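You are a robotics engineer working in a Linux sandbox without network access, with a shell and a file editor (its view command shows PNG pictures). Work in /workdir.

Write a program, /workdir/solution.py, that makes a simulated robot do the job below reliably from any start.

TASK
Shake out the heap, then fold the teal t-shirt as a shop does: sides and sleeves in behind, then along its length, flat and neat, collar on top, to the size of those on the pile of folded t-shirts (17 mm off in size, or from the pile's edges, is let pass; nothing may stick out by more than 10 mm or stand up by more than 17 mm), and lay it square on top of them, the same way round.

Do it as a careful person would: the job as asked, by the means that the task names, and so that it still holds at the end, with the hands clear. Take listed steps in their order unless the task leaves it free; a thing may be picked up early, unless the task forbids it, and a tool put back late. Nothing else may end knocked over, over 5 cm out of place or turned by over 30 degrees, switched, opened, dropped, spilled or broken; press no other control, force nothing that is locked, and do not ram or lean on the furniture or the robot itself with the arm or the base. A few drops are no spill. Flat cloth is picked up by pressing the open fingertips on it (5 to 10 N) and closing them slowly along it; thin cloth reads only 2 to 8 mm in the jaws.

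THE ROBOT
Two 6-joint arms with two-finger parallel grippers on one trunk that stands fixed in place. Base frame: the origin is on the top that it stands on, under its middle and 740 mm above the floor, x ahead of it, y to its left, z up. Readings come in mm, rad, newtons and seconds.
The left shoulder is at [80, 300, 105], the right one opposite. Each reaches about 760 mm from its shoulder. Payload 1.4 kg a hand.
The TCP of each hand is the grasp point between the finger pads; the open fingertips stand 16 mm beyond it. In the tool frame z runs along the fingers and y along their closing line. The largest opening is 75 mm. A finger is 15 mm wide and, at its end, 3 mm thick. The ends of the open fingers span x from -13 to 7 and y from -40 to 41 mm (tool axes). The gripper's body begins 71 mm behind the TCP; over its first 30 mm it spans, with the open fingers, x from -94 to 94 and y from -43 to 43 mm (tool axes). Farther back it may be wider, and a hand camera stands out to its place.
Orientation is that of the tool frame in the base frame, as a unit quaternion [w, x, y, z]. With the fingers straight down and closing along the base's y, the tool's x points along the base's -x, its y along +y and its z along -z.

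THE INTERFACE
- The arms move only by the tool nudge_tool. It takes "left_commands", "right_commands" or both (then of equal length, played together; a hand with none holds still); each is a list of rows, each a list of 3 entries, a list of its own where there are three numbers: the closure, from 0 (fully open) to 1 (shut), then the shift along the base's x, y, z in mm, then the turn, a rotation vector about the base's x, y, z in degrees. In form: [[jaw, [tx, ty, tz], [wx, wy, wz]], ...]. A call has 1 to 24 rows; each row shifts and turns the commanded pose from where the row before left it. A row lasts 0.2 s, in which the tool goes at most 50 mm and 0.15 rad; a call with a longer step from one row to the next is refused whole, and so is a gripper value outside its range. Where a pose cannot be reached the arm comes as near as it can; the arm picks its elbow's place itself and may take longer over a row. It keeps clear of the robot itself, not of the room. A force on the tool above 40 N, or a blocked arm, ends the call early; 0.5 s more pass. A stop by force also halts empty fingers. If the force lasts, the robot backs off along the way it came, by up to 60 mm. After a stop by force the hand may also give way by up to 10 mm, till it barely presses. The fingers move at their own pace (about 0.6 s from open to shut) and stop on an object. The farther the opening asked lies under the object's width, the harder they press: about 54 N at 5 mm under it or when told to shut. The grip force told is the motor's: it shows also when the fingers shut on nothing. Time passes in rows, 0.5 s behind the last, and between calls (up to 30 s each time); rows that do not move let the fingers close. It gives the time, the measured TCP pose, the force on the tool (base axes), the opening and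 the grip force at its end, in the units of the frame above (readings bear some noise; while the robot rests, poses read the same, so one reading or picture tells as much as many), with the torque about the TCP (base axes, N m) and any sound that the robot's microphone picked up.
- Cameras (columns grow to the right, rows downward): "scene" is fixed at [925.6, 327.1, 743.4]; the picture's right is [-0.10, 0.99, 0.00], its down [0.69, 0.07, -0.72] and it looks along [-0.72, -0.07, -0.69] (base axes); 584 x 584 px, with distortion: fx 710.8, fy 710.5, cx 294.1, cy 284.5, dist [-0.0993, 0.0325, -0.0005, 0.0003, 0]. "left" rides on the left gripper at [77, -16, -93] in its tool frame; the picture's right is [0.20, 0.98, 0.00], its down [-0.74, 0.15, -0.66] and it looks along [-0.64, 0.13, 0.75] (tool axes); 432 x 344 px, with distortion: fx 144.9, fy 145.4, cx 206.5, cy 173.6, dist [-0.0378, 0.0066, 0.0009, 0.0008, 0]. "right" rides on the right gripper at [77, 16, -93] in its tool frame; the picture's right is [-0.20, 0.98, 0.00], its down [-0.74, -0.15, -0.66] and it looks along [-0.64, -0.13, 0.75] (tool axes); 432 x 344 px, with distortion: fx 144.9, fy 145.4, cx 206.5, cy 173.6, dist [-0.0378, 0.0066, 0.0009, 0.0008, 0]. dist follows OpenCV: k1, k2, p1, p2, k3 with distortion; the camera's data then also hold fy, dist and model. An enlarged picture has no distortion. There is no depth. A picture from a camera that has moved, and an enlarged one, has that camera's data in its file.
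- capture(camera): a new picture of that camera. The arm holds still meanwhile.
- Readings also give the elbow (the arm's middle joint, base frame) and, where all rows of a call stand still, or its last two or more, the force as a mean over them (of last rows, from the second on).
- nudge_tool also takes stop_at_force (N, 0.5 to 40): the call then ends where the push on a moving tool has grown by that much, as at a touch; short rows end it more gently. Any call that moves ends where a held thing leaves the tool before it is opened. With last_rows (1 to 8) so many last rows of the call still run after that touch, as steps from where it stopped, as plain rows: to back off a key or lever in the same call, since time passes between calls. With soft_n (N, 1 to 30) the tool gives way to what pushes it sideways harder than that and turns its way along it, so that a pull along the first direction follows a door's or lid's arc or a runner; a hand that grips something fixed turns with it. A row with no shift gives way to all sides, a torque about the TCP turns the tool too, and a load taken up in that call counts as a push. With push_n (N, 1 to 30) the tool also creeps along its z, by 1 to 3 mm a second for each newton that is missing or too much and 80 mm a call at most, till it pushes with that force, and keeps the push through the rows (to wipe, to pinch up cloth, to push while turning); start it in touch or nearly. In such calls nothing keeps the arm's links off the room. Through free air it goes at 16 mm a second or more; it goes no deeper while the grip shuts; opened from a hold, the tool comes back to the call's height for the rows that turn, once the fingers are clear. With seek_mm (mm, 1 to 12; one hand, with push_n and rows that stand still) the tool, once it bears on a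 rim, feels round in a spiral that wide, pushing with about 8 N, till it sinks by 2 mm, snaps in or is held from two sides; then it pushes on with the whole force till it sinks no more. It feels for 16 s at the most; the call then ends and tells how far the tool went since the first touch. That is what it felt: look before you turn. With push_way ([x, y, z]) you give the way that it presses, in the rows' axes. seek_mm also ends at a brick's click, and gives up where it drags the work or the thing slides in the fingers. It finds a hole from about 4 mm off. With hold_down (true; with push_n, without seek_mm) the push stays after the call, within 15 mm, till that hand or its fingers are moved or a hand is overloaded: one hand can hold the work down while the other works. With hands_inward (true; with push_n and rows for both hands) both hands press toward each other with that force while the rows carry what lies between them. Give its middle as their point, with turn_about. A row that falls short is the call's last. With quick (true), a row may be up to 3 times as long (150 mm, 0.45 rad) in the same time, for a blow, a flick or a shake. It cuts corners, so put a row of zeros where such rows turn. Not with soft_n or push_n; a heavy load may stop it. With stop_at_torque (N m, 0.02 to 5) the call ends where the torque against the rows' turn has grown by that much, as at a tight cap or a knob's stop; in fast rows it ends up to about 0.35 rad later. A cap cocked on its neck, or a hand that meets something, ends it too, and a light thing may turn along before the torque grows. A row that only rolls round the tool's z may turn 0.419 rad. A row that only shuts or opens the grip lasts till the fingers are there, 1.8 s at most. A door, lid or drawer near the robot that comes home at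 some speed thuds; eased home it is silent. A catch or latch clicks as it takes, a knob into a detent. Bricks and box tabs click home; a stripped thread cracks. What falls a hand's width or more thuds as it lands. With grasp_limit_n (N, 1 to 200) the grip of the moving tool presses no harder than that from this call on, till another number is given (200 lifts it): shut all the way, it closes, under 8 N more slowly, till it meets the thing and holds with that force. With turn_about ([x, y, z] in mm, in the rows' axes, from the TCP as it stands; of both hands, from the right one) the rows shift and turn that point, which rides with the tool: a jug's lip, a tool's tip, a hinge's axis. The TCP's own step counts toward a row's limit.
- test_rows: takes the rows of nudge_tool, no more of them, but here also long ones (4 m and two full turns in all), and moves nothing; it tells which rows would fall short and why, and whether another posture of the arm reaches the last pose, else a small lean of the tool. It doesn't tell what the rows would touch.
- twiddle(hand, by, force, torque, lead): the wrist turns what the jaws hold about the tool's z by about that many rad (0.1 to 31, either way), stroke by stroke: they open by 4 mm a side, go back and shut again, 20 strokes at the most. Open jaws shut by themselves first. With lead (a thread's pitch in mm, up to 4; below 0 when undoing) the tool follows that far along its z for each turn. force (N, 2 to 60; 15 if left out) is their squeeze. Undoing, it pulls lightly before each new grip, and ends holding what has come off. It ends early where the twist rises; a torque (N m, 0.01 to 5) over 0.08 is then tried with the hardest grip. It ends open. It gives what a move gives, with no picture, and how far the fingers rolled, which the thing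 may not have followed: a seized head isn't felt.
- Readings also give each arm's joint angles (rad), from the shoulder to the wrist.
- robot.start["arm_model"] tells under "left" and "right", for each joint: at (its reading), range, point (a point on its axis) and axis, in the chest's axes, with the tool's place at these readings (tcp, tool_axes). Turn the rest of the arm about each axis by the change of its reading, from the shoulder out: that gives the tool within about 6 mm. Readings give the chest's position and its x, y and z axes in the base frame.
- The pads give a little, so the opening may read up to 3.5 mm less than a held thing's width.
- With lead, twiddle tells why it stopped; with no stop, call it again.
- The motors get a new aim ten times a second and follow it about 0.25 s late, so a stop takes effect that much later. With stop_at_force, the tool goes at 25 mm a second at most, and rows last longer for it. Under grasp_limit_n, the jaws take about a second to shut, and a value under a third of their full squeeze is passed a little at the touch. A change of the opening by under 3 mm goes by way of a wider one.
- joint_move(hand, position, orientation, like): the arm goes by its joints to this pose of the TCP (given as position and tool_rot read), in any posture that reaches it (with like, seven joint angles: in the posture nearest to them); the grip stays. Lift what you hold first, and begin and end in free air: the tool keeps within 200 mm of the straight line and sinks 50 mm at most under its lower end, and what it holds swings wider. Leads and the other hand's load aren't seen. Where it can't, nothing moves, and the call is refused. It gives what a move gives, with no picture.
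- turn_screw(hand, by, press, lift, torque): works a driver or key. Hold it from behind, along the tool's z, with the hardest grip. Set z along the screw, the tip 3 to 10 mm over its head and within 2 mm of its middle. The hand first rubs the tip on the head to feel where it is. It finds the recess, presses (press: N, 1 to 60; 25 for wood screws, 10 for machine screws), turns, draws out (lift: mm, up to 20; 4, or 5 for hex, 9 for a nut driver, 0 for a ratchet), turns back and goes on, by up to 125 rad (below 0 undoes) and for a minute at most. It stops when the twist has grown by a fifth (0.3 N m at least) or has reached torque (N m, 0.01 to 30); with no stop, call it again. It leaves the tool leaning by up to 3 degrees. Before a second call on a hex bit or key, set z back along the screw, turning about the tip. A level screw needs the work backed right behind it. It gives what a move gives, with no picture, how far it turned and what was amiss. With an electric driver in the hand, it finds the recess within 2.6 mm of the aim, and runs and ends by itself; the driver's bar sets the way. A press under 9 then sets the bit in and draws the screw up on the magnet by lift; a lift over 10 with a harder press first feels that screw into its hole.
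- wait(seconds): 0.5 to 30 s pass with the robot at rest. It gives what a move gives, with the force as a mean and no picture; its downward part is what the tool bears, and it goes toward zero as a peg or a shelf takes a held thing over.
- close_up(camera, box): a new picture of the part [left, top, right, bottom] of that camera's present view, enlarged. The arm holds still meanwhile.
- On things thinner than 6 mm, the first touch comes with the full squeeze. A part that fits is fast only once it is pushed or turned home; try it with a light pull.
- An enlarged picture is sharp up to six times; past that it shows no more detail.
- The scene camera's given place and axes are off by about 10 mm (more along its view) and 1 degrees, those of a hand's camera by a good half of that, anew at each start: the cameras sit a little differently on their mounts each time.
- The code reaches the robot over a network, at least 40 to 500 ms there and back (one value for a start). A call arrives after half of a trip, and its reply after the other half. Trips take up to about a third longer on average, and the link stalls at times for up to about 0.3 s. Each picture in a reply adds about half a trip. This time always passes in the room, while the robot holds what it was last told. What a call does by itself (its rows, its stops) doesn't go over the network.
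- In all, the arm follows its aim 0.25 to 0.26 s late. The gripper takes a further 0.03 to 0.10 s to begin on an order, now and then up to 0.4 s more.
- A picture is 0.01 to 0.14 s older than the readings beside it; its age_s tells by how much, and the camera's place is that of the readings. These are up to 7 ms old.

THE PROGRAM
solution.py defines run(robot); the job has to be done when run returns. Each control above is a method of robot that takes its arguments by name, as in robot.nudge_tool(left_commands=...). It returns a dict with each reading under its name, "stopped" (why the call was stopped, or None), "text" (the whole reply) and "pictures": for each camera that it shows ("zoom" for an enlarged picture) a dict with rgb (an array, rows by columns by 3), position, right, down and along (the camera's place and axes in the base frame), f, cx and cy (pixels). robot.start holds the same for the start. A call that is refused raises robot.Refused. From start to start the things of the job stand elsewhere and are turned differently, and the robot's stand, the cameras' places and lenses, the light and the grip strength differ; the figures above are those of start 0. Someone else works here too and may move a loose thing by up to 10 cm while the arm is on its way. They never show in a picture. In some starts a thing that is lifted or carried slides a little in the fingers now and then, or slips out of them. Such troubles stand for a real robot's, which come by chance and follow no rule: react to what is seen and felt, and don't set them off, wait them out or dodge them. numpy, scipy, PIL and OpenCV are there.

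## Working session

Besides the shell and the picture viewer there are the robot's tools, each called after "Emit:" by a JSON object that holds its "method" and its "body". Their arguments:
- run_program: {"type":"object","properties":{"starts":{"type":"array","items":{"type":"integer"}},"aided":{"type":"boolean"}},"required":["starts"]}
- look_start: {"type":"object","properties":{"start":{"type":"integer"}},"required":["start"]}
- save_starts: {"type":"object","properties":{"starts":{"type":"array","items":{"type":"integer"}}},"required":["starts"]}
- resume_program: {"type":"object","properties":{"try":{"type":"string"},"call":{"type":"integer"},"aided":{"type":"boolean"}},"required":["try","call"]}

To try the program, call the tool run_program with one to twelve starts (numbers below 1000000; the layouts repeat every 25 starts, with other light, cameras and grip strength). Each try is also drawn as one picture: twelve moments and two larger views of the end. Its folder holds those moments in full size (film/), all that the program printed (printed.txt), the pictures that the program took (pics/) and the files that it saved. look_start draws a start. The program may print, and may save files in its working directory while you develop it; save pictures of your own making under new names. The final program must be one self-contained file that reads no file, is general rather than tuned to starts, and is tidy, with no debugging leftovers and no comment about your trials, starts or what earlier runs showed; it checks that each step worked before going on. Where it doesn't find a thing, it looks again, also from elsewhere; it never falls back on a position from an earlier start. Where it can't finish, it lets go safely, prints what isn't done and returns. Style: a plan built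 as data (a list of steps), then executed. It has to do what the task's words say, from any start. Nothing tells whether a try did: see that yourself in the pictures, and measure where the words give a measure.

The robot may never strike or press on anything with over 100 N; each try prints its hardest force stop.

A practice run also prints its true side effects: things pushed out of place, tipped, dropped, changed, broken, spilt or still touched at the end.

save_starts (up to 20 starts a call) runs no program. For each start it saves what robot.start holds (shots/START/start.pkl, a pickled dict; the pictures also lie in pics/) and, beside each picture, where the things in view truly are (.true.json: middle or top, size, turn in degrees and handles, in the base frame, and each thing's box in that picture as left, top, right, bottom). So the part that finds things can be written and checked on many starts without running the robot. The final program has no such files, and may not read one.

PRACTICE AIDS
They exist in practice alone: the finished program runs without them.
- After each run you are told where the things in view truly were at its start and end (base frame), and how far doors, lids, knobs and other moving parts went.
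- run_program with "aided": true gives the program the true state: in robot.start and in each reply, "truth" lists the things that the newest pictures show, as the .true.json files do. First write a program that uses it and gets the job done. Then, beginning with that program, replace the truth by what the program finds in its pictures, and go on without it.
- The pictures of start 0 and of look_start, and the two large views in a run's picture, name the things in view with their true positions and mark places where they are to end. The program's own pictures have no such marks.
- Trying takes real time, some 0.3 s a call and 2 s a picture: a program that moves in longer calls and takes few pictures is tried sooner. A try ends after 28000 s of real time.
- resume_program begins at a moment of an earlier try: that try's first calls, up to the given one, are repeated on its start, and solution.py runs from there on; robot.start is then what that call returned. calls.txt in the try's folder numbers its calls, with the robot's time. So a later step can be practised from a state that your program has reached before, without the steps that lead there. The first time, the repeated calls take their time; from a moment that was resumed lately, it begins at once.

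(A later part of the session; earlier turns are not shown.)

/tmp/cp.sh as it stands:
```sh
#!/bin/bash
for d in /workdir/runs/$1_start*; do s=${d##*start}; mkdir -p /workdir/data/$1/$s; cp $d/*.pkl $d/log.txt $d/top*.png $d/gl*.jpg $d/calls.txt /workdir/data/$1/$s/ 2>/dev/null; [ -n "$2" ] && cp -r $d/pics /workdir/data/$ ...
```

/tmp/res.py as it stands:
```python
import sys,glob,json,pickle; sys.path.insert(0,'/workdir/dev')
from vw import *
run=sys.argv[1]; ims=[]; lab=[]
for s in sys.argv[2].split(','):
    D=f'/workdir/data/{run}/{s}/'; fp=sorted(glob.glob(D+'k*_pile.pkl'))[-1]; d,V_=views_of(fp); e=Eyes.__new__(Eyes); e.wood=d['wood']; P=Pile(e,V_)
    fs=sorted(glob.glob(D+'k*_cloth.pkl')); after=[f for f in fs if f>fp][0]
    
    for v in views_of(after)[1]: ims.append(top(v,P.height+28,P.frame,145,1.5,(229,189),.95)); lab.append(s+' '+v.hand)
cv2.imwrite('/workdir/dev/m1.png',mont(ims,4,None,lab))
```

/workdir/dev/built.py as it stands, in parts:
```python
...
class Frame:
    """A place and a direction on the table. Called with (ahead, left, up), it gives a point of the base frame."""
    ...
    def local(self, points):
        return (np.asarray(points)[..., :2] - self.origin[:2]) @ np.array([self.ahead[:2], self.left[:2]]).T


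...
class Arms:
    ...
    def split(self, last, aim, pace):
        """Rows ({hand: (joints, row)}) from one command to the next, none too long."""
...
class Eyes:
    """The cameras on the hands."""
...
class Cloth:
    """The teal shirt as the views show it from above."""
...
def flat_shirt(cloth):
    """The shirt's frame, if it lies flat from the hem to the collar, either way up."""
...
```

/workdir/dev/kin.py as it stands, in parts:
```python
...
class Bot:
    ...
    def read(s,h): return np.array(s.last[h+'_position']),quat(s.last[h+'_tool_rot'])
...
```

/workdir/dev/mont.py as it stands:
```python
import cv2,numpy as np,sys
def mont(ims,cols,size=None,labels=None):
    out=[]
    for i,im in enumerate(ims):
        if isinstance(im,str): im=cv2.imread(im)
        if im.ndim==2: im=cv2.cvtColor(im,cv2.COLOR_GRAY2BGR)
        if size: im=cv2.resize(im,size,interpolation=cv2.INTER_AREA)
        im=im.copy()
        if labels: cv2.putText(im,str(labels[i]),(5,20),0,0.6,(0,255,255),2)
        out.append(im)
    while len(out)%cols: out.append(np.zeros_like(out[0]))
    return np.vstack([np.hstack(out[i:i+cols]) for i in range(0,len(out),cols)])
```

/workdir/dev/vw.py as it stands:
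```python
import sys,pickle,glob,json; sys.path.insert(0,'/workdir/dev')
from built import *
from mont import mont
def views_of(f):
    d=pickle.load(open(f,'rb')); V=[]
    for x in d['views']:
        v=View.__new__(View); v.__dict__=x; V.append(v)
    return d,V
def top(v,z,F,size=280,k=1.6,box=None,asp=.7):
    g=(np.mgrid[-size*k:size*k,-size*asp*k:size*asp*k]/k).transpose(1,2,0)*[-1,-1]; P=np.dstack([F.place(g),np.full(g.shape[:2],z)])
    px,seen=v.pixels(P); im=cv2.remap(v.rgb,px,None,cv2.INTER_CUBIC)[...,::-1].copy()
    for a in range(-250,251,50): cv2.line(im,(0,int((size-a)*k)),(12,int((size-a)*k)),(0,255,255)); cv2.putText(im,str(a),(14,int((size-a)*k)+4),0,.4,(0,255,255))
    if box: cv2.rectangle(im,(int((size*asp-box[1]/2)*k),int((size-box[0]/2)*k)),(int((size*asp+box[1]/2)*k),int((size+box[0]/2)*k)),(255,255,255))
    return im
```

Emit:
{"method": "run_program", "body": {"starts": [1,2,5,6,7,8,9,12,15,17,20,21], "aided": true}}

```text
start 1: the program ran to its end; ended at 593 s after 282 calls; force stops 0; side effects: none; picture: runs/054_start1/film.png
truly, at the start (base frame, mm): teal t-shirt middle [472.0, 137.0, 32.0], its own corners (two of the hem, then the upper outer ends) [[531.0, 84.0, 1.0], [474.0, 129.0, 1.0], [507.0, 241.0, 1.0], [457.0, 44.0, 1.0]], the middle of its top edge [429.0, 212.0, 5.0], 21% lying open; folded orange t-shirt middle [254.0, -185.0, 31.0], turned 35.0 degrees; folded blue t-shirt middle [249.0, -176.0, 10.0], turned 33.0 degrees; lid middle [212.0, 622.0, 126.0], turned 45.0 degrees; pickle crock middle [212.0, 622.0, 61.0], turned 45.0 degrees; stone mortar middle [99.0, 523.0, 45.0], turned 45.0 degrees
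truly, at the end (base frame, mm): teal t-shirt middle [400.0, 123.0, 8.0], its own corners (two of the hem, then the upper outer ends) [[542.0, -82.0, 16.0], [637.0, 107.0, 8.0], [380.0, 261.0, 1.0], [217.0, 90.0, 24.0]], the middle of its top edge [227.0, 187.0, 2.0], 72% lying open; folded orange t-shirt middle [255.0, -185.0, 31.0], turned 35.0 degrees; folded blue t-shirt middle [249.0, -176.0, 10.0], turned 33.0 degrees
string the heap out
shake it out by two corners
lay it flat from its hem
fold the first side in behind
fold the second side in behind
fold it along its length onto the pile
not good enough: a part stands up
string the heap out
shake it out by two corners
lay it flat from its hem
lay it flat from its hem
lay it flat from its hem
Not done: the teal shirt is not neatly folded on the pile.

start 2: the program ran to its end; ended at 334 s after 186 calls; force stops 0; side effects: none; picture: runs/054_start2/film.png
truly, at the start (base frame, mm): teal t-shirt middle [490.0, 146.0, 32.0], its own corners (two of the hem, then the upper outer ends) [[430.0, 198.0, 1.0], [488.0, 154.0, 1.0], [455.0, 42.0, 1.0], [505.0, 239.0, 1.0]], the middle of its top edge [533.0, 71.0, 5.0], 20% lying open; folded orange t-shirt middle [259.0, -157.0, 31.0], turned 23.0 degrees; folded blue t-shirt middle [250.0, -153.0, 10.0], turned 20.0 degrees; lid middle [212.0, 622.0, 126.0], turned 45.0 degrees; pickle crock middle [212.0, 622.0, 61.0], turned 45.0 degrees; stone mortar middle [99.0, 523.0, 45.0], turned 45.0 degrees
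truly, at the end (base frame, mm): teal t-shirt middle [381.0, 394.0, 26.0], its own corners (two of the hem, then the upper outer ends) [[458.0, 271.0, 4.0], [386.0, 359.0, 42.0], [460.0, 441.0, 16.0], [468.0, 445.0, 18.0]], the middle of its top edge [389.0, 316.0, 46.0], 21% lying open; lid middle [212.0, 622.0, 126.0], turned 45.0 degrees; folded orange t-shirt middle [259.0, -157.0, 31.0], turned 23.0 degrees; folded blue t-shirt middle [250.0, -153.0, 10.0], turned 20.0 degrees; pickle crock middle [212.0, 622.0, 61.0], turned 45.0 degrees
string the heap out
string the heap out
string the heap out
string the heap out
string the heap out
string the heap out
string the heap out
Not done: the teal shirt is not neatly folded on the pile.

start 5: the program ran to its end; ended at 594 s after 261 calls; force stops 0; side effects: none; picture: runs/054_start5/film.png
truly, at the start (base frame, mm): teal t-shirt middle [490.0, 146.0, 32.0], its own corners (two of the hem, then the upper outer ends) [[430.0, 198.0, 1.0], [488.0, 154.0, 1.0], [455.0, 42.0, 1.0], [505.0, 239.0, 1.0]], the middle of its top edge [533.0, 71.0, 5.0], 20% lying open; folded orange t-shirt middle [270.0, -171.0, 31.0], turned 56.0 degrees; folded blue t-shirt middle [253.0, -172.0, 10.0], turned 53.0 degrees; lid middle [212.0, 622.0, 126.0], turned 45.0 degrees; pickle crock middle [212.0, 622.0, 61.0], turned 45.0 degrees; stone mortar middle [99.0, 523.0, 45.0], turned 45.0 degrees
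truly, at the end (base frame, mm): teal t-shirt middle [278.0, -180.0, 61.0], its own corners (two of the hem, then the upper outer ends) [[199.0, -150.0, 52.0], [223.0, -88.0, 46.0], [250.0, -166.0, 63.0], [255.0, -119.0, 69.0]], the middle of its top edge [186.0, -123.0, 43.0], 23% lying open; folded orange t-shirt middle [270.0, -171.0, 31.0], turned 56.0 degrees; folded blue t-shirt middle [253.0, -172.0, 10.0], turned 53.0 degrees
string the heap out
string the heap out
trouble: cloth hangs on a finger
string the heap out
string the heap out
shake it out by two corners
shake it out by two corners
lay it flat from its hem
fold the first side in behind
fold the second side in behind
fold it along its length onto the pile
not good enough: it is off in size
Not done: the teal shirt is not neatly folded on the pile.

start 6: the program ran to its end; ended at 441 s after 242 calls; force stops 0; side effects: none; picture: runs/054_start6/film.png
truly, at the start (base frame, mm): teal t-shirt middle [490.0, 146.0, 32.0], its own corners (two of the hem, then the upper outer ends) [[430.0, 198.0, 1.0], [488.0, 154.0, 1.0], [455.0, 42.0, 1.0], [505.0, 239.0, 1.0]], the middle of its top edge [533.0, 71.0, 5.0], 20% lying open; folded orange t-shirt middle [267.0, -187.0, 31.0], turned 50.0 degrees; folded blue t-shirt middle [253.0, -184.0, 10.0], turned 47.0 degrees; lid middle [212.0, 622.0, 126.0], turned 45.0 degrees; pickle crock middle [212.0, 622.0, 61.0], turned 45.0 degrees; stone mortar middle [99.0, 523.0, 45.0], turned 45.0 degrees
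truly, at the end (base frame, mm): teal t-shirt middle [270.0, -195.0, 59.0], its own corners (two of the hem, then the upper outer ends) [[166.0, -171.0, 48.0], [242.0, -102.0, 52.0], [220.0, -197.0, 58.0], [256.0, -141.0, 66.0]], the middle of its top edge [185.0, -122.0, 43.0], 26% lying open; folded orange t-shirt middle [267.0, -187.0, 31.0], turned 50.0 degrees; folded blue t-shirt middle [253.0, -184.0, 10.0], turned 47.0 degrees
string the heap out
shake it out by two corners
string the heap out
shake it out by two corners
shake it out by two corners
lay it flat from its hem
fold the first side in behind
fold the second side in behind
fold it along its length onto the pile
not good enough: a part sticks out
Not done: the teal shirt is not neatly folded on the pile.

start 7: the program ran to its end; ended at 405 s after 211 calls; force stops 0; side effects: none; picture: runs/054_start7/film.png
truly, at the start (base frame, mm): teal t-shirt middle [472.0, 137.0, 32.0], its own corners (two of the hem, then the upper outer ends) [[531.0, 84.0, 1.0], [474.0, 129.0, 1.0], [507.0, 241.0, 1.0], [457.0, 44.0, 1.0]], the middle of its top edge [429.0, 212.0, 5.0], 21% lying open; folded orange t-shirt middle [211.0, -103.0, 31.0], turned 57.0 degrees; folded blue t-shirt middle [195.0, -104.0, 10.0], turned 54.0 degrees; pickle crock middle [212.0, 622.0, 61.0], turned 45.0 degrees; stone mortar middle [99.0, 523.0, 45.0], turned 45.0 degrees
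truly, at the end (base frame, mm): teal t-shirt middle [430.0, 302.0, 17.0], its own corners (two of the hem, then the upper outer ends) [[316.0, 157.0, 5.0], [471.0, 405.0, 33.0], [453.0, 282.0, 39.0], [470.0, 179.0, 24.0]], the middle of its top edge [516.0, 382.0, 2.0], 28% lying open; folded orange t-shirt middle [211.0, -103.0, 31.0], turned 57.0 degrees; folded blue t-shirt middle [195.0, -104.0, 10.0], turned 54.0 degrees
string the heap out
shake it out by two corners
shake it out by two corners
lay it flat from its hem
fold the first side in behind
fold the second side in behind
fold it along its length onto the pile
not good enough: a part sticks out
string the heap out
Not done: the teal shirt is not neatly folded on the pile.

start 8: the program ran to its end; ended at 642 s after 320 calls; force stops 0; side effects: none; picture: runs/054_start8/film.png
truly, at the start (base frame, mm): teal t-shirt middle [490.0, 146.0, 32.0], its own corners (two of the hem, then the upper outer ends) [[430.0, 198.0, 1.0], [488.0, 154.0, 1.0], [455.0, 42.0, 1.0], [505.0, 239.0, 1.0]], the middle of its top edge [533.0, 71.0, 5.0], 20% lying open; folded orange t-shirt middle [278.0, -161.0, 31.0], turned 44.0 degrees; folded blue t-shirt middle [270.0, -155.0, 10.0], turned 42.0 degrees; lid middle [212.0, 622.0, 126.0], turned 45.0 degrees; pickle crock middle [212.0, 622.0, 61.0], turned 45.0 degrees; stone mortar middle [99.0, 523.0, 45.0], turned 45.0 degrees
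truly, at the end (base frame, mm): teal t-shirt middle [295.0, -178.0, 63.0], its own corners (two of the hem, then the upper outer ends) [[231.0, -165.0, 43.0], [292.0, -110.0, 44.0], [223.0, -134.0, 45.0], [284.0, -114.0, 53.0]], the middle of its top edge [186.0, -106.0, 43.0], 27% lying open; folded orange t-shirt middle [278.0, -161.0, 31.0], turned 44.0 degrees; folded blue t-shirt middle [270.0, -155.0, 10.0], turned 42.0 degrees
string the heap out
shake it out by two corners
string the heap out
shake it out by two corners
string the heap out
shake it out by two corners
shake it out by two corners
lay it flat from its hem
fold the first side in behind
fold the second side in behind
fold it along its length onto the pile
trouble: the fingers caught too little cloth
not good enough: it is not on the pile
fold it along its length onto the pile
not good enough: it is off in size; it is off the pile's edges
Not done: the teal shirt is not neatly folded on the pile.

start 9: the program ran to its end; ended at 569 s after 253 calls; force stops 0; side effects: none; picture: runs/054_start9/film.png
truly, at the start (base frame, mm): teal t-shirt middle [490.0, 146.0, 32.0], its own corners (two of the hem, then the upper outer ends) [[430.0, 198.0, 1.0], [488.0, 154.0, 1.0], [455.0, 42.0, 1.0], [505.0, 239.0, 1.0]], the middle of its top edge [533.0, 71.0, 5.0], 20% lying open; folded orange t-shirt middle [204.0, -88.0, 31.0], turned 55.0 degrees; folded blue t-shirt middle [188.0, -89.0, 10.0], turned 52.0 degrees; lid middle [212.0, 622.0, 126.0], turned 45.0 degrees; pickle crock middle [212.0, 622.0, 61.0], turned 45.0 degrees; stone mortar middle [99.0, 523.0, 45.0], turned 45.0 degrees
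truly, at the end (base frame, mm): teal t-shirt middle [360.0, 46.0, 10.0], its own corners (two of the hem, then the upper outer ends) [[511.0, -111.0, 4.0], [510.0, -123.0, 7.0], [256.0, 112.0, 5.0], [359.0, 177.0, 2.0]], the middle of its top edge [223.0, 189.0, 2.0], 42% lying open; folded orange t-shirt middle [204.0, -88.0, 31.0], turned 55.0 degrees; folded blue t-shirt middle [188.0, -89.0, 10.0], turned 52.0 degrees
string the heap out
string the heap out
shake it out by two corners
string the heap out
shake it out by two corners
shake it out by two corners
lay it flat from its hem
fold the first side in behind
fold the second side in behind
Not done: the teal shirt is not neatly folded on the pile.

start 12: the program ran to its end; ended at 422 s after 202 calls; force stops 0; side effects: none; picture: runs/054_start12/film.png
truly, at the start (base frame, mm): teal t-shirt middle [490.0, 146.0, 32.0], its own corners (two of the hem, then the upper outer ends) [[430.0, 198.0, 1.0], [488.0, 154.0, 1.0], [455.0, 42.0, 1.0], [505.0, 239.0, 1.0]], the middle of its top edge [533.0, 71.0, 5.0], 20% lying open; folded orange t-shirt middle [208.0, -90.0, 31.0], turned 48.0 degrees; folded blue t-shirt middle [195.0, -86.0, 10.0], turned 46.0 degrees; lid middle [212.0, 622.0, 126.0], turned 45.0 degrees; pickle crock middle [212.0, 622.0, 61.0], turned 45.0 degrees; stone mortar middle [99.0, 523.0, 45.0], turned 45.0 degrees
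truly, at the end (base frame, mm): teal t-shirt middle [388.0, 333.0, 15.0], its own corners (two of the hem, then the upper outer ends) [[434.0, 135.0, 7.0], [327.0, 166.0, 14.0], [440.0, 373.0, 18.0], [485.0, 263.0, 5.0]], the middle of its top edge [443.0, 479.0, 16.0], 37% lying open; folded orange t-shirt middle [208.0, -91.0, 31.0], turned 49.0 degrees; lid middle [212.0, 622.0, 126.0], turned 45.0 degrees; folded blue t-shirt middle [194.0, -87.0, 10.0], turned 46.0 degrees
string the heap out
shake it out by two corners
lay it flat from its hem
fold the first side in behind
fold the second side in behind
fold it along its length onto the pile
not good enough: it is off the pile's edges; a part sticks out; a part stands up
string the heap out
Not done: the teal shirt is not neatly folded on the pile.

start 15: the program ran to its end; ended at 368 s after 180 calls; force stops 0; side effects: none; picture: runs/054_start15/film.png
truly, at the start (base frame, mm): teal t-shirt middle [490.0, 146.0, 32.0], its own corners (two of the hem, then the upper outer ends) [[430.0, 198.0, 1.0], [488.0, 154.0, 1.0], [455.0, 42.0, 1.0], [505.0, 239.0, 1.0]], the middle of its top edge [533.0, 71.0, 5.0], 20% lying open; folded orange t-shirt middle [222.0, -110.0, 31.0], turned 21.0 degrees; folded blue t-shirt middle [212.0, -107.0, 10.0], turned 19.0 degrees; lid middle [212.0, 622.0, 126.0], turned 45.0 degrees; pickle crock middle [212.0, 622.0, 61.0], turned 45.0 degrees; stone mortar middle [99.0, 523.0, 45.0], turned 45.0 degrees
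truly, at the end (base frame, mm): teal t-shirt middle [369.0, 213.0, 15.0], its own corners (two of the hem, then the upper outer ends) [[489.0, 449.0, 2.0], [458.0, 245.0, 1.0], [272.0, 108.0, 1.0], [384.0, 127.0, 19.0]], the middle of its top edge [398.0, 109.0, 2.0], 37% lying open; folded orange t-shirt middle [222.0, -110.0, 31.0], turned 21.0 degrees; folded blue t-shirt middle [212.0, -107.0, 10.0], turned 19.0 degrees
string the heap out
string the heap out
trouble: cloth hangs on a finger
string the heap out
shake it out by two corners
shake it out by two corners
string the heap out
Not done: the teal shirt is not neatly folded on the pile.

start 17: the program ran to its end; ended at 408 s after 226 calls; force stops 0; side effects: none; picture: runs/054_start17/film.png
truly, at the start (base frame, mm): teal t-shirt middle [490.0, 146.0, 32.0], its own corners (two of the hem, then the upper outer ends) [[430.0, 198.0, 1.0], [488.0, 154.0, 1.0], [455.0, 42.0, 1.0], [505.0, 239.0, 1.0]], the middle of its top edge [533.0, 71.0, 5.0], 20% lying open; folded orange t-shirt middle [242.0, -122.0, 31.0], turned 15.0 degrees; folded blue t-shirt middle [233.0, -118.0, 10.0], turned 12.0 degrees; stone mortar middle [99.0, 523.0, 45.0], turned 45.0 degrees
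truly, at the end (base frame, mm): teal t-shirt middle [264.0, 275.0, 15.0], its own corners (two of the hem, then the upper outer ends) [[144.0, 49.0, 2.0], [373.0, 129.0, 10.0], [243.0, 328.0, 37.0], [222.0, 201.0, 3.0]], the middle of its top edge [350.0, 345.0, 4.0], 35% lying open; folded orange t-shirt middle [230.0, -128.0, 31.0], turned 19.0 degrees; folded blue t-shirt middle [231.0, -119.0, 10.0], turned 13.0 degrees
string the heap out
shake it out by two corners
lay it flat from its hem
fold the first side in behind
fold the second side in behind
fold it along its length onto the pile
not good enough: it is off in size; it is off the pile's edges; a part sticks out
string the heap out
shake it out by two corners
Not done: the teal shirt is not neatly folded on the pile.

start 20: the program ran to its end; ended at 417 s after 210 calls; force stops 0; side effects: none; picture: runs/054_start20/film.png
truly, at the start (base frame, mm): teal t-shirt middle [472.0, 137.0, 32.0], its own corners (two of the hem, then the upper outer ends) [[531.0, 84.0, 1.0], [474.0, 129.0, 1.0], [507.0, 241.0, 1.0], [457.0, 44.0, 1.0]], the middle of its top edge [429.0, 212.0, 5.0], 21% lying open; folded orange t-shirt middle [255.0, -186.0, 31.0], turned 45.0 degrees; folded blue t-shirt middle [246.0, -181.0, 10.0], turned 42.0 degrees; lid middle [212.0, 622.0, 126.0], turned 45.0 degrees; pickle crock middle [212.0, 622.0, 61.0], turned 45.0 degrees; stone mortar middle [99.0, 523.0, 45.0], turned 45.0 degrees
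truly, at the end (base frame, mm): teal t-shirt middle [430.0, 275.0, 15.0], its own corners (two of the hem, then the upper outer ends) [[421.0, 78.0, 10.0], [477.0, 364.0, 24.0], [416.0, 261.0, 31.0], [518.0, 142.0, 1.0]], the middle of its top edge [521.0, 392.0, 3.0], 36% lying open; folded orange t-shirt middle [255.0, -186.0, 31.0], turned 45.0 degrees; folded blue t-shirt middle [246.0, -181.0, 10.0], turned 42.0 degrees
string the heap out
shake it out by two corners
shake it out by two corners
lay it flat from its hem
fold the first side in behind
fold the second side in behind
fold it along its length onto the pile
not good enough: it is off the pile's edges; a part sticks out
string the heap out
Not done: the teal shirt is not neatly folded on the pile.

start 21: the program ran to its end; ended at 563 s after 257 calls; force stops 0; side effects: none; picture: runs/054_start21/film.png
truly, at the start (base frame, mm): teal t-shirt middle [472.0, 137.0, 32.0], its own corners (two of the hem, then the upper outer ends) [[531.0, 84.0, 1.0], [474.0, 129.0, 1.0], [507.0, 241.0, 1.0], [457.0, 44.0, 1.0]], the middle of its top edge [429.0, 212.0, 5.0], 21% lying open; folded orange t-shirt middle [211.0, -88.0, 31.0], turned 47.0 degrees; folded blue t-shirt middle [201.0, -84.0, 10.0], turned 44.0 degrees; lid middle [212.0, 622.0, 126.0], turned 45.0 degrees; pickle crock middle [212.0, 622.0, 61.0], turned 45.0 degrees; stone mortar middle [99.0, 523.0, 45.0], turned 45.0 degrees
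truly, at the end (base frame, mm): teal t-shirt middle [266.0, 298.0, 16.0], its own corners (two of the hem, then the upper outer ends) [[118.0, 96.0, 2.0], [375.0, 161.0, 2.0], [248.0, 347.0, 36.0], [303.0, 276.0, 1.0]], the middle of its top edge [274.0, 390.0, 44.0], 34% lying open; folded orange t-shirt middle [211.0, -88.0, 31.0], turned 47.0 degrees; folded blue t-shirt middle [201.0, -84.0, 10.0], turned 44.0 degrees
string the heap out
shake it out by two corners
shake it out by two corners
lay it flat from its hem
fold the first side in behind
fold the second side in behind
fold it along its length onto the pile
not good enough: it is off in size; a part sticks out
string the heap out
shake it out by two corners
Not done: the teal shirt is not neatly folded on the pile.
```

```bash
/tmp/cp.sh 054 p; cd /workdir/dev; for s in 1 2 5 6 7 8 9 12 15 17 20 21; do echo "== $s $(grep VARIANT /workdir/data/054/$s/log.txt) $(grep -E '^OP|^END' /workdir/data/054/$s/log.txt | sed 's/.*min //' | tr '\n' ' ')"; grep -E "RESULT|TROUBLE|CRASH" /workdir/data/054/$s/log.txt | cut -c1-170; done; python /tmp/b1.py 054; python /tmp/b2.py 054 2>/dev/null; python /tmp/res.py 054 1,5,6,7,8,12,17,20,21
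```

```text
/dev/vda        252G  7.1G   75G   9% /
== 1 VARIANT {'half': 52, 'first': -10, 'second': -13, 'hem': -4, 'crease': -6} 1 7 16 20 23 27 34 39 43 46 49 52 
RESULT back,right,front,left 7,-4,-8,0 size -1,-4 bulges 10,4,3 hump 16.0 pile 217 178 31.5
== 2 VARIANT {'half': 61, 'first': -10, 'second': -13, 'hem': -4, 'crease': -6} 1 9 16 20 24 29 34 40 
== 5 VARIANT {'half': 52, 'first': -10, 'second': -21, 'hem': -4, 'crease': -6} 1 10 20 25 30 35 41 45 48 51 56 
TROUBLE cloth hangs on a finger
RESULT back,right,front,left -3,-12,1,-14 size -2,-26 bulges 5,4,3 hump 14.0 pile 217 176 31.5
== 6 VARIANT {'half': 61, 'first': -10, 'second': -21, 'hem': -4, 'crease': -6} 1 6 14 18 23 27 31 34 38 44 
RESULT back,right,front,left -1,5,1,-4 size 0,2 bulges 13,6,2 hump 10.0 pile 216 180 31.5
== 7 VARIANT {'half': 52, 'first': -10, 'second': -13, 'hem': -4, 'crease': -6} 1 6 14 18 22 25 28 35 41 
RESULT back,right,front,left -3,-9,-3,1 size -6,-8 bulges 9,12,4 hump 10.0 pile 220 177 31.5
== 8 VARIANT {'half': 61, 'first': -10, 'second': -13, 'hem': -4, 'crease': -6} 1 7 15 19 24 29 34 39 43 46 48 52 56 
TROUBLE the fingers caught too little cloth
RESULT back,right,front,left 17,-13,4,-2 size 21,-15 bulges 3,4,5 hump 12.0 pile 209 175 31.5
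== 9 VARIANT {'half': 52, 'first': -10, 'second': -21, 'hem': -4, 'crease': -6} 1 7 15 19 23 29 34 39 43 46 
== 12 VARIANT {'half': 61, 'first': -10, 'second': -21, 'hem': -4, 'crease': -6} 1 7 15 19 23 26 32 38 
RESULT back,right,front,left -4,11,5,-8 size 1,3 bulges 21,5,3 hump 16.0 pile 216 175 31.5
== 15 VARIANT {'half': 52, 'first': -10, 'second': -13, 'hem': -4, 'crease': -6} 1 11 20 24 29 36 40 
TROUBLE cloth hangs on a finger
== 17 VARIANT {'half': 61, 'first': -10, 'second': -13, 'hem': -4, 'crease': -6} 1 6 14 18 21 24 29 34 40 
RESULT back,right,front,left 7,34,-7,11 size 0,45 bulges 16,14,9 hump 12.0 pile 214 173 31.5
== 20 VARIANT {'half': 52, 'first': -10, 'second': -21, 'hem': -4, 'crease': -6} 1 6 13 18 22 26 29 35 41 
RESULT back,right,front,left -2,-6,5,10 size 3,4 bulges 8,16,5 hump 10.0 pile 219 177 31.5
== 21 VARIANT {'half': 61, 'first': -10, 'second': -21, 'hem': -4, 'crease': -6} 1 6 15 19 24 27 31 38 43 48 
RESULT back,right,front,left 1,7,3,8 size 4,15 bulges 14,8,2 hump 4.0 pile 219 177 31.5
054  1 1st ( 100, -53,  1) (  99, -56,  2) ( 101, -75,  1) | 2nd ( 112,-212,  4) (  83,  31, 29) (  96,  26, 10) | hem ( 429,   5,  2) ( 433, -46,  2) z 28.0 29.0 []
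054  5 1st ( 107, -45,  1) (  97, -50,  5) (  94, -73,  1) | 2nd ( 112,-245,  5) (  96,  10, 15) ( 105, -14,  9) | hem ( 430,   4,  2) ( 447, -40,  2) z 29.0 34.0 []
054  6 1st (  95, -51,  1) ( 102, -11, 30) (  91, -88,  1) | 2nd (  98,-209,  2) (  82,  24, 25) (  95,   7,  5) | hem ( 434,  -1,  2) ( 434, -49,  2) z 24.0 29.0 []
054  7 1st ( 104, -60,  1) ( 106,  17, 23) ( 112, -13, 17) | 2nd ( 120,-214,  1) ( 100,  33, 21) ( 117,  17,  5) | hem ( 436,  -7,  2) ( 445, -59,  2) z 24.0 28.0 []
054  8 1st (  97, -16,  8) (  94, -25,  7) (  93, -49,  1) | 2nd ( 114,-204,  1) (  67,  12, 24) (  64,   2,  3) | hem ( 421,   0,  2) ( 398, -48,  2) z 48.0 44.0 []
054  9 1st ( 131, -60,  1) ( 129, -65,  3) ( 130, -98,  2) | 2nd ( 126,-233,  1) (  93,  42, 20) ( 107,  22,  5) | hem ( 444, -13,  4) ( 452,  -4,  7) z 26.0 32.0 []
054 12 1st ( 108, -27,  1) ( 108,   4, 23) ( 118, -25, 10) | 2nd ( 111,-236,  5) (  91, -11, 26) (  96, -31,  3) | hem ( 427,  14,  2) ( 443, -34,  2) z 28.0 31.0 []
054 17 1st (  99, -19,  1) ( 104, -22,  1) ( 110, -36,  1) | 2nd ( 160,-240, 16) ( 130,  23, 23) ( 131,   2,  9) | hem ( 434,  75,  2) ( 418, -87,  2) z 27.0 39.0 []
054 20 1st (  97, -55,  1) ( 102,   5, 25) ( 108, -22, 15) | 2nd ( 123,-221,  9) (  98,  11, 26) ( 100,  23, 12) | hem ( 426,  12,  2) ( 442, -24,  3) z 26.0 31.0 []
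054 21 1st ( 133,  -9,  1) ( 133,  -8,  2) ( 134, -18,  1) | 2nd ( 123,-205, 18) ( 102,  27, 39) ( 109,  22,  8) | hem ( 403,   9,  4) ( 432, -57,  8) z 28.0 31.0 []
054  1 strip ( 422,  16,  2) ( 427, -35,  2) (  90,  37, 10) (  94, -65,  1) 29.0 ['52']
       final (  61,  28, 45) (  45, -61, 48) (  87,  44, 68) (  88,  -4, 48) 87.0 7,-4,-8,0 neck (  21,   7, 43)
054  5 strip ( 426,  13,  2) ( 442, -31,  2) ( 101,   6,  9) (  88, -52,  1) 34.0 ['52']
       final (  41,  22, 52) (  27, -43, 46) (  93,   7, 63) (  70, -35, 69) 89.0 -3,-12,1,-14 neck (  16,   7, 43)
054  6 strip ( 426,  18,  2) ( 426, -30,  2) (  87,  20,  5) (  84, -74,  1) 29.0 ['61']
       final (  24,  53, 48) (  38, -49, 52) (  82,  38, 58) (  74, -28, 66) 84.0 -1,5,1,-4 neck (   7,   3, 43)
054  7 strip ( 431,   5,  2) ( 441, -47,  2) ( 112,  29,  5) ( 107,  -1, 17) 28.0 ['52']
       final (  42,  18, 56) (  33, -67, 47) ( 100,  48, 64) (  57, -18, 57) 86.0 -3,-9,-3,1 neck (  15,  10, 43)
054  8 strip ( 383,  15,  2) ( 372, -51,  2) (  62,   6,  4) (  81, -57,  1) 41.0 ['61']
       final (  82,  37, 43) (  85, -45, 44) (  54,  21, 45) (  82, -37, 53) 97.0 17,-13,4,-2 neck (   9,  28, 43)
054 12 strip ( 423,  23,  2) ( 438, -26,  2) (  92, -17,  3) ( 114, -11, 10) 31.0 ['61']
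       final (  53,  48, 50) (  24, -66, 43) (  63, -46, 66) (  54,   6, 53) 91.0 -4,11,5,-8 neck (   4, -38, 43)
054 17 strip ( 434,  73,  2) ( 412, -88,  2) ( 129,  10,  9) ( 106, -26,  1) 39.0 ['61']
       final (  45,  70, 61) (  64,-126, 42) (  52,   5, 49) (  89,   3, 47) 80.0 7,34,-7,11 neck (  12, -17, 43)
054 20 strip ( 424,  26,  2) ( 440, -10,  3) (  98,  37, 12) ( 106,  -8, 15) 31.0 ['52']
       final (  48,  33, 50) (  31, -49, 47) (  87,  42, 68) (  65,  -9, 49) 87.0 -2,-6,5,10 neck (   6,   6, 43)
054 21 strip ( 399,  17,  4) ( 427, -50,  8) ( 105,  34,  8) ( 129,  -6,  1) 31.0 ['61']
       final (  39,  70, 43) (  53, -87, 59) (  68,  38, 54) (  79,  -3, 46) 79.0 1,7,3,8 neck (   1,   1, 43)
```

View /workdir/dev/m1.png

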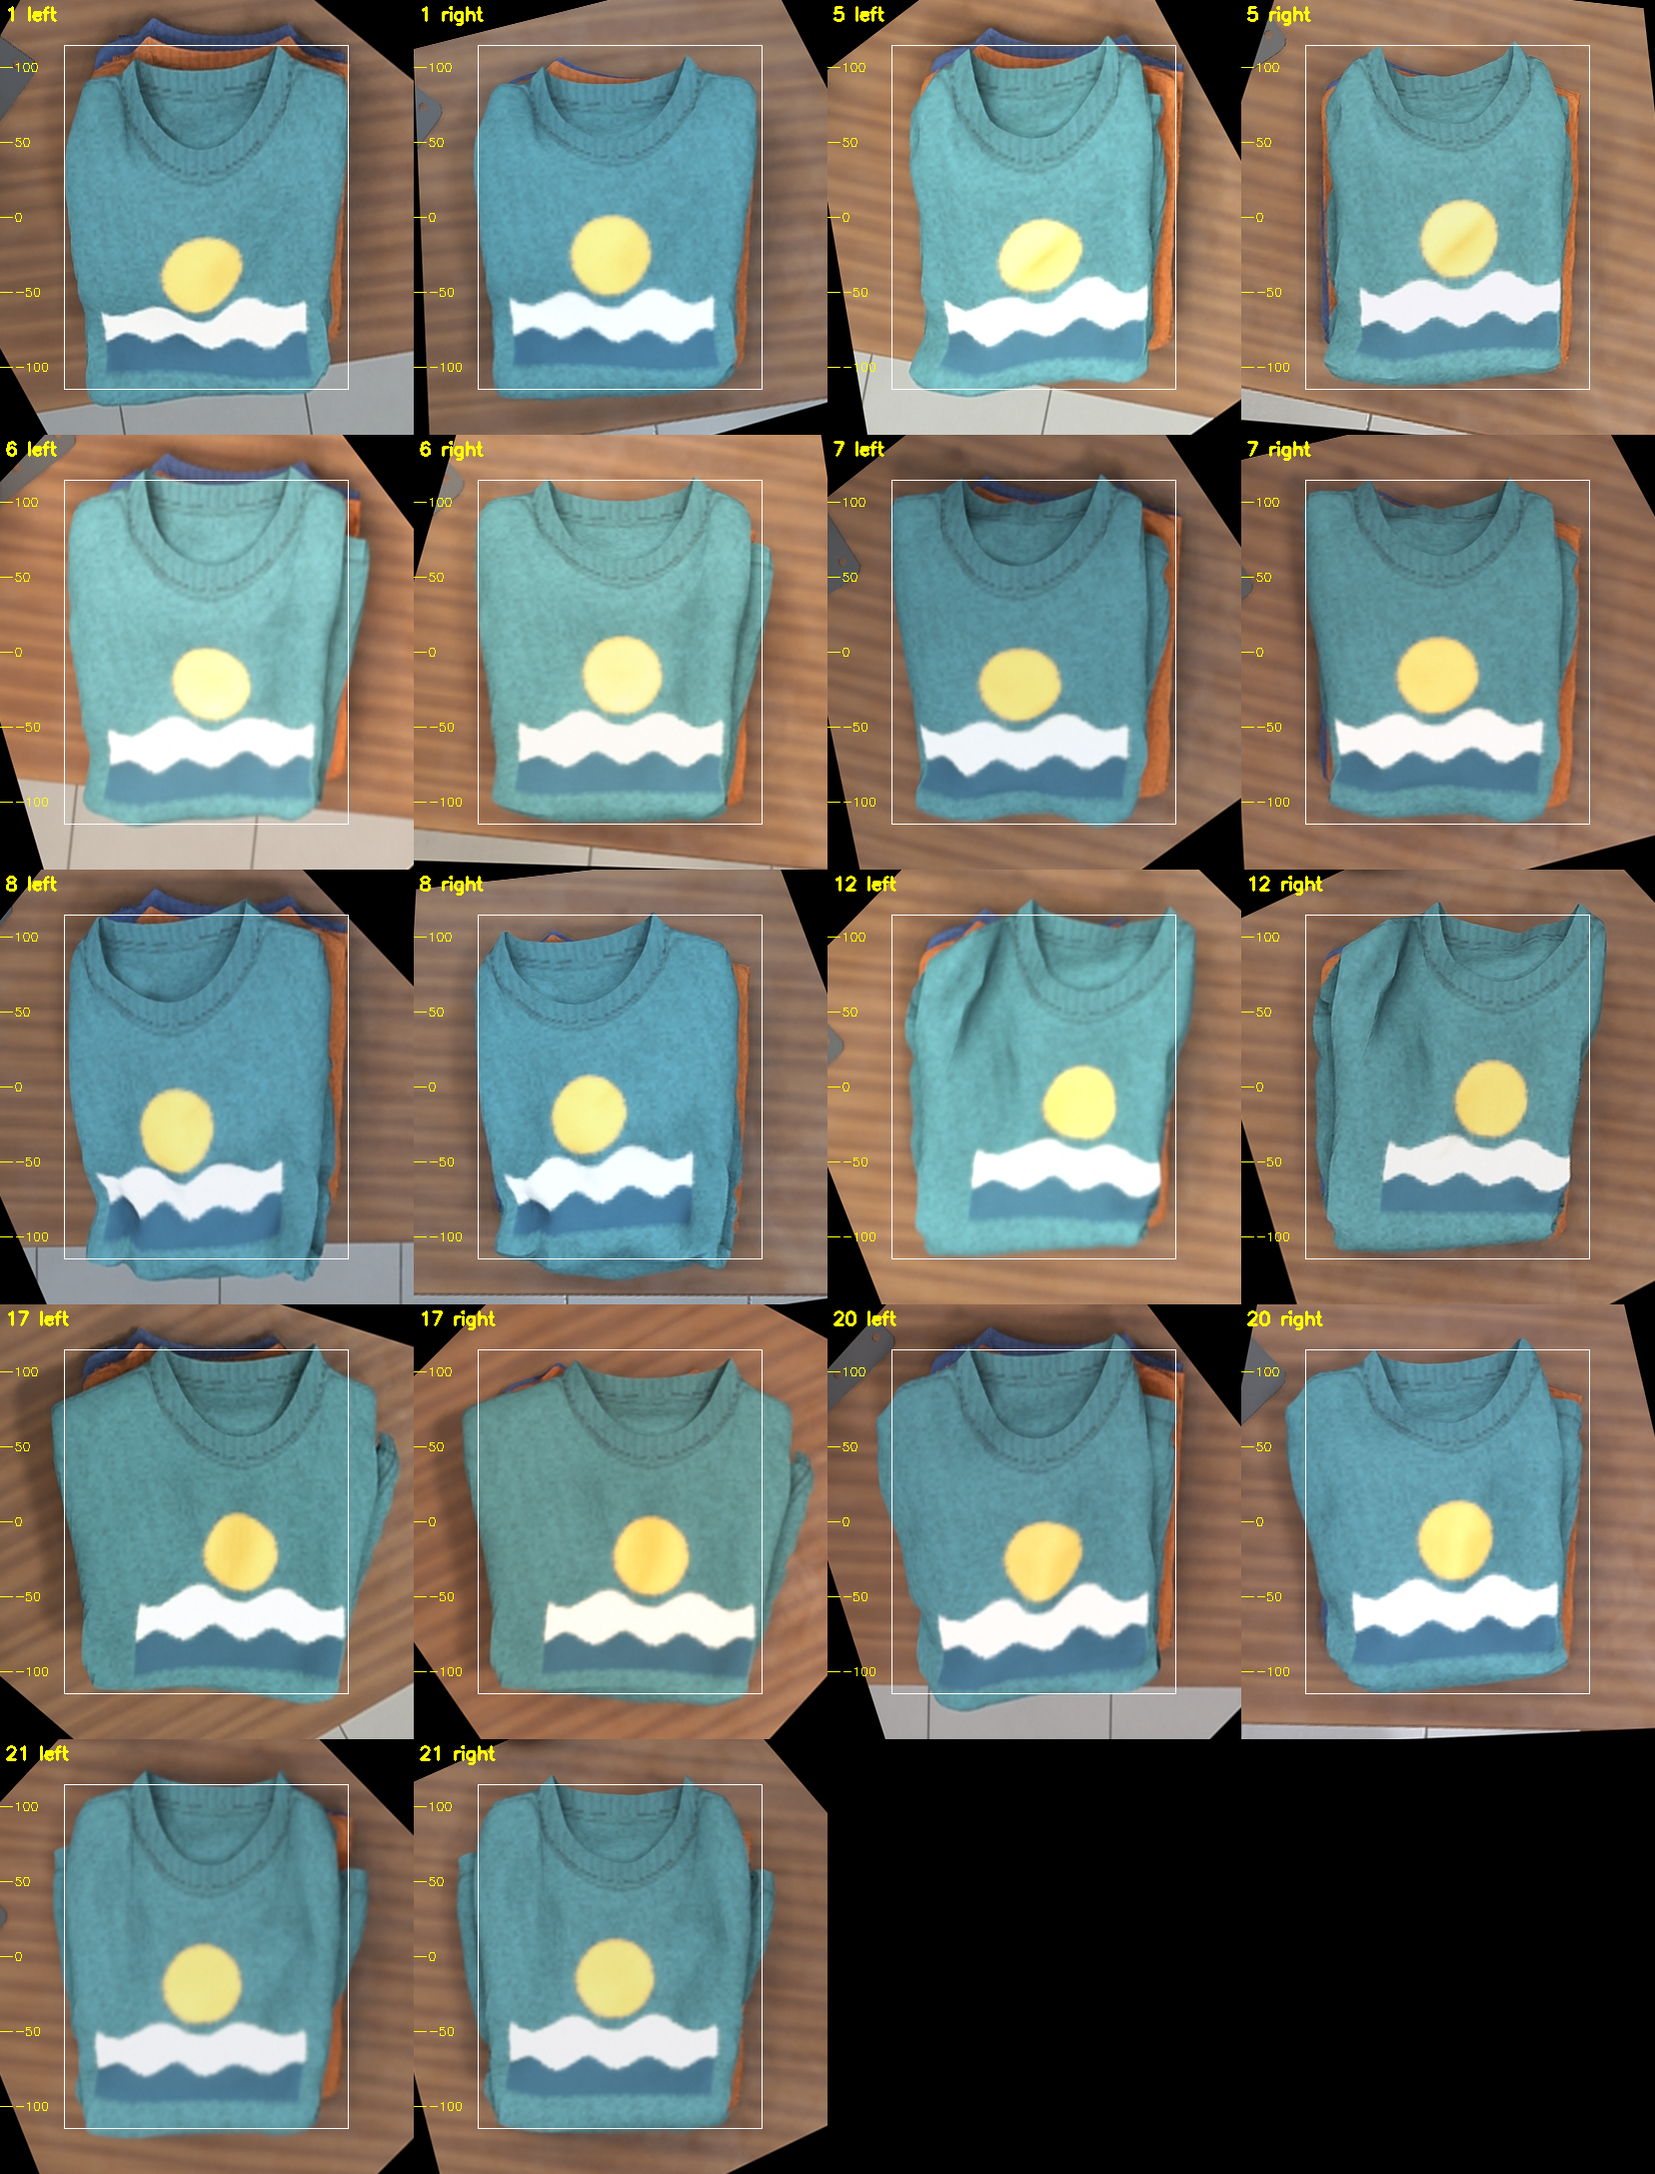

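```bash
cd /workdir/dev; cat > /tmp/b6.py <<'E'
import sys,re,glob,json; sys.path.insert(0,'/workdir/dev')
from vw import *
run=sys.argv[1]; ims=[]; lab=[]
for s in sys.argv[2].split(','):
    d=f'/workdir/data/{run}/{s}'; L=open(d+'/log.txt').read(); parts=L.split('OP ')
    for i,p in enumerate(parts):
        if p.startswith('fold the first'):
            for q in parts[i-1:i+2]:
                k=re.findall(r'SEEN k(\d+)',q)[-1]; c,V_=views_of(f'{d}/k{k}_cloth.pkl'); t=c['truth']
                e=Eyes.__new__(Eyes); e.wood=c['wood']; cl=Cloth(e,V_,c['height']); m=re.findall(r'sides\? (-?\d+),(-?\d+) (-?\d+)',q)
                S=Frame((int(m[0][0]),int(m[0][1])),int(m[0][2])) if m else flat_shirt(cl); F=Frame(S(-215),S.angle)
                w=250 if q is parts[i-1] else 250
                im=top(V_[1],6,F,240,.85,(430,170),1.0)
                for pt in (t['own_corners'] if t else []):
                    a,b=F.local(np.array(pt)); cv2.circle(im,(int((240-b)*.85),int((240-a)*.85)),3,(0,0,255),-1)
                ims.append(im); lab.append(f"{s} k{k}")
            break
cv2.imwrite('/workdir/dev/m1.png',mont(ims,int(sys.argv[3]) if len(sys.argv)>3 else 3,None,lab))
E
python /tmp/b6.py 054 8,12,17,21,9 3 >/dev/null; for s in 8 12 17 21 9; do echo == $s; grep -E "sides\?|flat\?" /workdir/data/054/$s/log.txt | tail -5 | cut -c1-170;  grep -A22 "OP fold the first" /workdir/data/054/$s/log.txt | grep -E "shut|carry" | cut -c1-150; done
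```

```text
== 8
  sides? 214,203 134 -2,-1,0,1,1,2,2,1,0,-2,-3,0,1,-2,-7,1,2 -425,2 -164,-1
  sides? 216,200 134 -11,-9,-10,-6,-3,-1,0,0,0,0,-2,0,-2,-8,-15,-17,-20,-24,-18,-9,-2,1,0,1,-8,-2,3,1 -410,6 -154,9
  sides? 217,180 135 -2,-3,-5,-7,-11,-9,-3,-1,2,2,4,-3,-4,-5,-7,-10,-6,-3,1,2,3,1,0,-8,4,-1,-1,8 -380,4 -156,6
  sides? 185,-96 139 1,2,2,-1,-7,-2,-19,-47,-75,-101,-130,7,3,1,0,-1,-8,-16,-38,-65,-92,-122,-4,-8,0,-7,-3,1 -238,-2 -157,15
  sides? 184,-102 141 -1,1,2,0,-6,3,-23,-51,-76,-105,-134,0,-2,-1,-5,2,2 -236,0 -153,16
  pinch.shut t=469.2 r12 | l 189,127,3 e 0,-3,1 F 0,1,14 op 3.2 | r 508,-62,0 e -2,-3,-3 F -1,-1,8 op 2.0 gap 139  
  pinch.shut t=470.1 r7 | l 189,127,3 e 0,-3,1 F -2,3,14 op 3.2 | r 508,-62,0 e -2,-3,-3 F 0,-1,7 op 2.0 gap 139  
  carry.carry t=475.0 r42 | l 388,306,349 e 0,-5,-6 F 0,0,-3 op 2.9 | r 643,18,353 e -3,-6,-2 F -3,-2,-4 op 2.0 gap 221  
  carry.carry t=481.0 r44 | l 188,131,8 e -3,-2,0 F 0,0,3 op 2.9 | r 447,-153,8 e -2,0,0 F 0,1,-1 op 2.0 gap 178  
== 12
  flat? 424 3,0,-2,-1,-4,1,0,1,1,0,-2,2,9,3,2,-3 -156,0
  sides? 214,194 134 -2,1,2,1,1,1,2,1,0,-3,-4,1,2,-1,5,-2,-1 -434,2 -157,-12
  sides? 228,202 133 -2,-1,-2,-1,2,2,2,0,-1,-1,-1,-1,1,0,0,-1,-1,-1,0,0,0,0,5,-2,-3,-5,2,-1 -428,5 -152,-17
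  sides? 116,9 134 2,10,5,2,0,-6,-12,-31,-56,-86,-116,18,12,7,2,-2,-4,-18,-44,-73,-102,-132,-7,-18,-25,-1,-14,-12 -241,-13 -163,-18
  sides? 117,-2 137 4,8,4,2,-1,-3,-12,-37,-67,-96,-126,3,-11,-20,2,-12,-4 -232,-5 -156,-17
  pinch.shut t=236.4 r18 | l 231,182,0 e 0,4,-2 F -2,1,10 op 5.7 | r 550,-6,3 e 1,2,0 F 1,2,6 op 2.7 gap 87  
  pinch.shut t=237.4 r13 | l 231,182,0 e 0,4,-2 F -2,1,10 op 5.7 | r 550,-6,3 e 1,2,0 F 1,2,6 op 2.7 gap 87  
  carry.carry t=242.1 r48 | l 389,309,349 e 0,0,-6 F 0,-1,-2 op 3.0 | r 643,26,347 e -2,1,-8 F -2,-1,-2 op 2.5 gap 212  
  carry.carry t=248.0 r53 | l 192,133,9 e 0,2,1 F 1,0,2 op 3.0 | r 454,-144,9 e 6,8,1 F 3,3,1 op 2.4 gap 165  
== 17
  flat? 427 14,0,-4,9,2,10,-3,-1,-3,0,-3,1,3,-1,2,-2 -149,-10
  sides? 231,239 129 -3,1,2,2,2,2,2,-1,-1,-3,0,8,-4,-8,6,-6,1 -428,5 -159,-14
  sides? 243,245 127 9,8,5,2,4,6,6,9,12,14,16,-1,1,2,3,4,4,3,4,3,6,9,2,-3,-8,3,0,-1 -423,3 -155,-20
  sides? 201,-19 111 17,12,8,4,2,-2,-26,-55,-85,-116,-146,39,45,33,21,10,1,-13,-40,-69,-98,-127,4,-8,-7,3,-8,-3 -225,-2 -157,-19
  sides? 189,-28 114 6,3,0,-1,1,-7,-34,-63,-93,-123,-153,7,-5,-3,-1,-8,3 -223,2 -155,-24
  pinch.shut t=202.0 r15 | l 223,172,3 e 1,-2,2 F 0,0,15 op 3.0 | r 527,-9,-10 e -2,1,-12 F -1,-1,4 op 3.4 gap 76  
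  pinch.shut t=202.8 r9 | l 223,172,3 e 1,-2,2 F 0,0,14 op 3.0 | r 527,-9,-10 e -2,1,-12 F 0,-2,2 op 3.4 gap 76  
  carry.carry t=207.1 r36 | l 410,326,347 e 1,-5,-8 F 0,-1,-3 op 3.0 | r 639,42,355 e -4,0,0 F -1,1,0 op 3.3 gap 196  
  carry.carry t=212.1 r47 | l 209,165,9 e 6,1,1 F 0,0,4 op 2.9 | r 432,-123,2 e -5,1,-6 F 2,3,1 op 3.5 gap 165  
== 21
  flat? 430 -1,-2,-1,0,1,1,0,-1,1,1,-14,-2,6,1,-1,-4 -159,6
  sides? 236,199 132 -2,1,1,2,2,1,2,1,0,-4,-6,1,2,-4,-1,0,0 -431,0 -160,5
  sides? 250,205 131 -2,-1,0,-1,0,1,1,2,2,1,0,-2,0,0,-1,0,0,2,0,0,3,4,1,4,-1,-4,1,-2 -429,5 -156,-1
  sides? 126,-10 138 15,16,11,4,-1,-1,-14,-38,-67,-97,-126,15,27,18,8,3,-4,-15,-41,-69,-98,-128,0,0,-2,-2,-1,0 -236,-1 -161,1
  sides? 115,-24 143 4,5,3,0,-2,-2,-17,-44,-73,-102,-131,5,-2,-4,0,-7,-1 -236,1 -161,-3
  pinch.shut t=306.8 r19 | l 241,155,3 e 2,-1,1 F -1,1,12 op 3.8 | r 564,-6,7 e 3,-1,3 F -1,0,8 op 6.0 gap 88  
  pinch.shut t=307.8 r7 | l 241,154,4 e 2,-2,2 F -1,1,13 op 3.8 | r 564,-6,6 e 2,-1,3 F -1,1,7 op 6.0 gap 89  
  carry.carry t=312.4 r42 | l 417,301,347 e -1,-2,-8 F -2,0,-3 op 3.7 | r 650,11,360 e -4,-1,5 F 0,0,0 op 2.9 gap 203  
  carry.carry t=318.7 r57 | l 217,134,9 e 4,-2,1 F 0,1,2 op 3.5 | r 452,-151,10 e 5,4,2 F 2,3,2 op 2.5 gap 152  
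== 9
  flat? 298 1,0,9,-9,-11,-3,26,14,9,1,1,3,1,7,3,0 False
  flat? 435 0,-1,-1,-1,0,1,0,0,1,2,-9,0,7,0,0,-2 -163,2
  sides? 199,205 133 -1,-1,2,1,1,3,4,0,0,-2,-4,0,-4,-6,-3,2,5 -445,2 -163,1
  sides? 208,208 137 -5,-4,-4,-3,-2,0,1,0,-1,0,-2,-2,-3,11,-1,-13,-15,-18,-20,-21,-23,-24,-1,-2,0,-8,1,1 -438,4 -160,5
  sides? 211,208 137 -3,-3,-2,-2,0,2,2,1,0,0,-2,0,-2,2,-9,0,3 -437,5 -159,7
  pinch.shut t=491.9 r20 | l 221,188,2 e -1,3,2 F 0,0,11 op 3.5 | r 539,-7,-1 e -4,3,-4 F -2,-1,3 op 3.0 gap 80  
  pinch.shut t=493.0 r14 | l 221,188,2 e -1,3,2 F -2,0,11 op 3.5 | r 539,-7,-1 e -4,3,-4 F -2,-2,3 op 3.0 gap 80  
  carry.carry t=497.7 r45 | l 376,313,353 e -1,-9,-2 F 1,-1,-3 op 3.4 | r 630,34,359 e -7,2,4 F 0,1,1 op 3.0 gap 211  
  carry.carry t=504.3 r57 | l 181,144,18 e 2,-1,10 F 2,-2,-1 op 3.2 | r 447,-132,11 e 6,13,3 F 2,3,1 op 2.8 gap 160  
  carry.carry t=505.4 r8 | l 177,137,11 e -3,-8,3 F 2,-1,-1 op 3.2 | r 443,-137,6 e 2,8,-2 F 1,2,1 op 2.8 gap 175  
```

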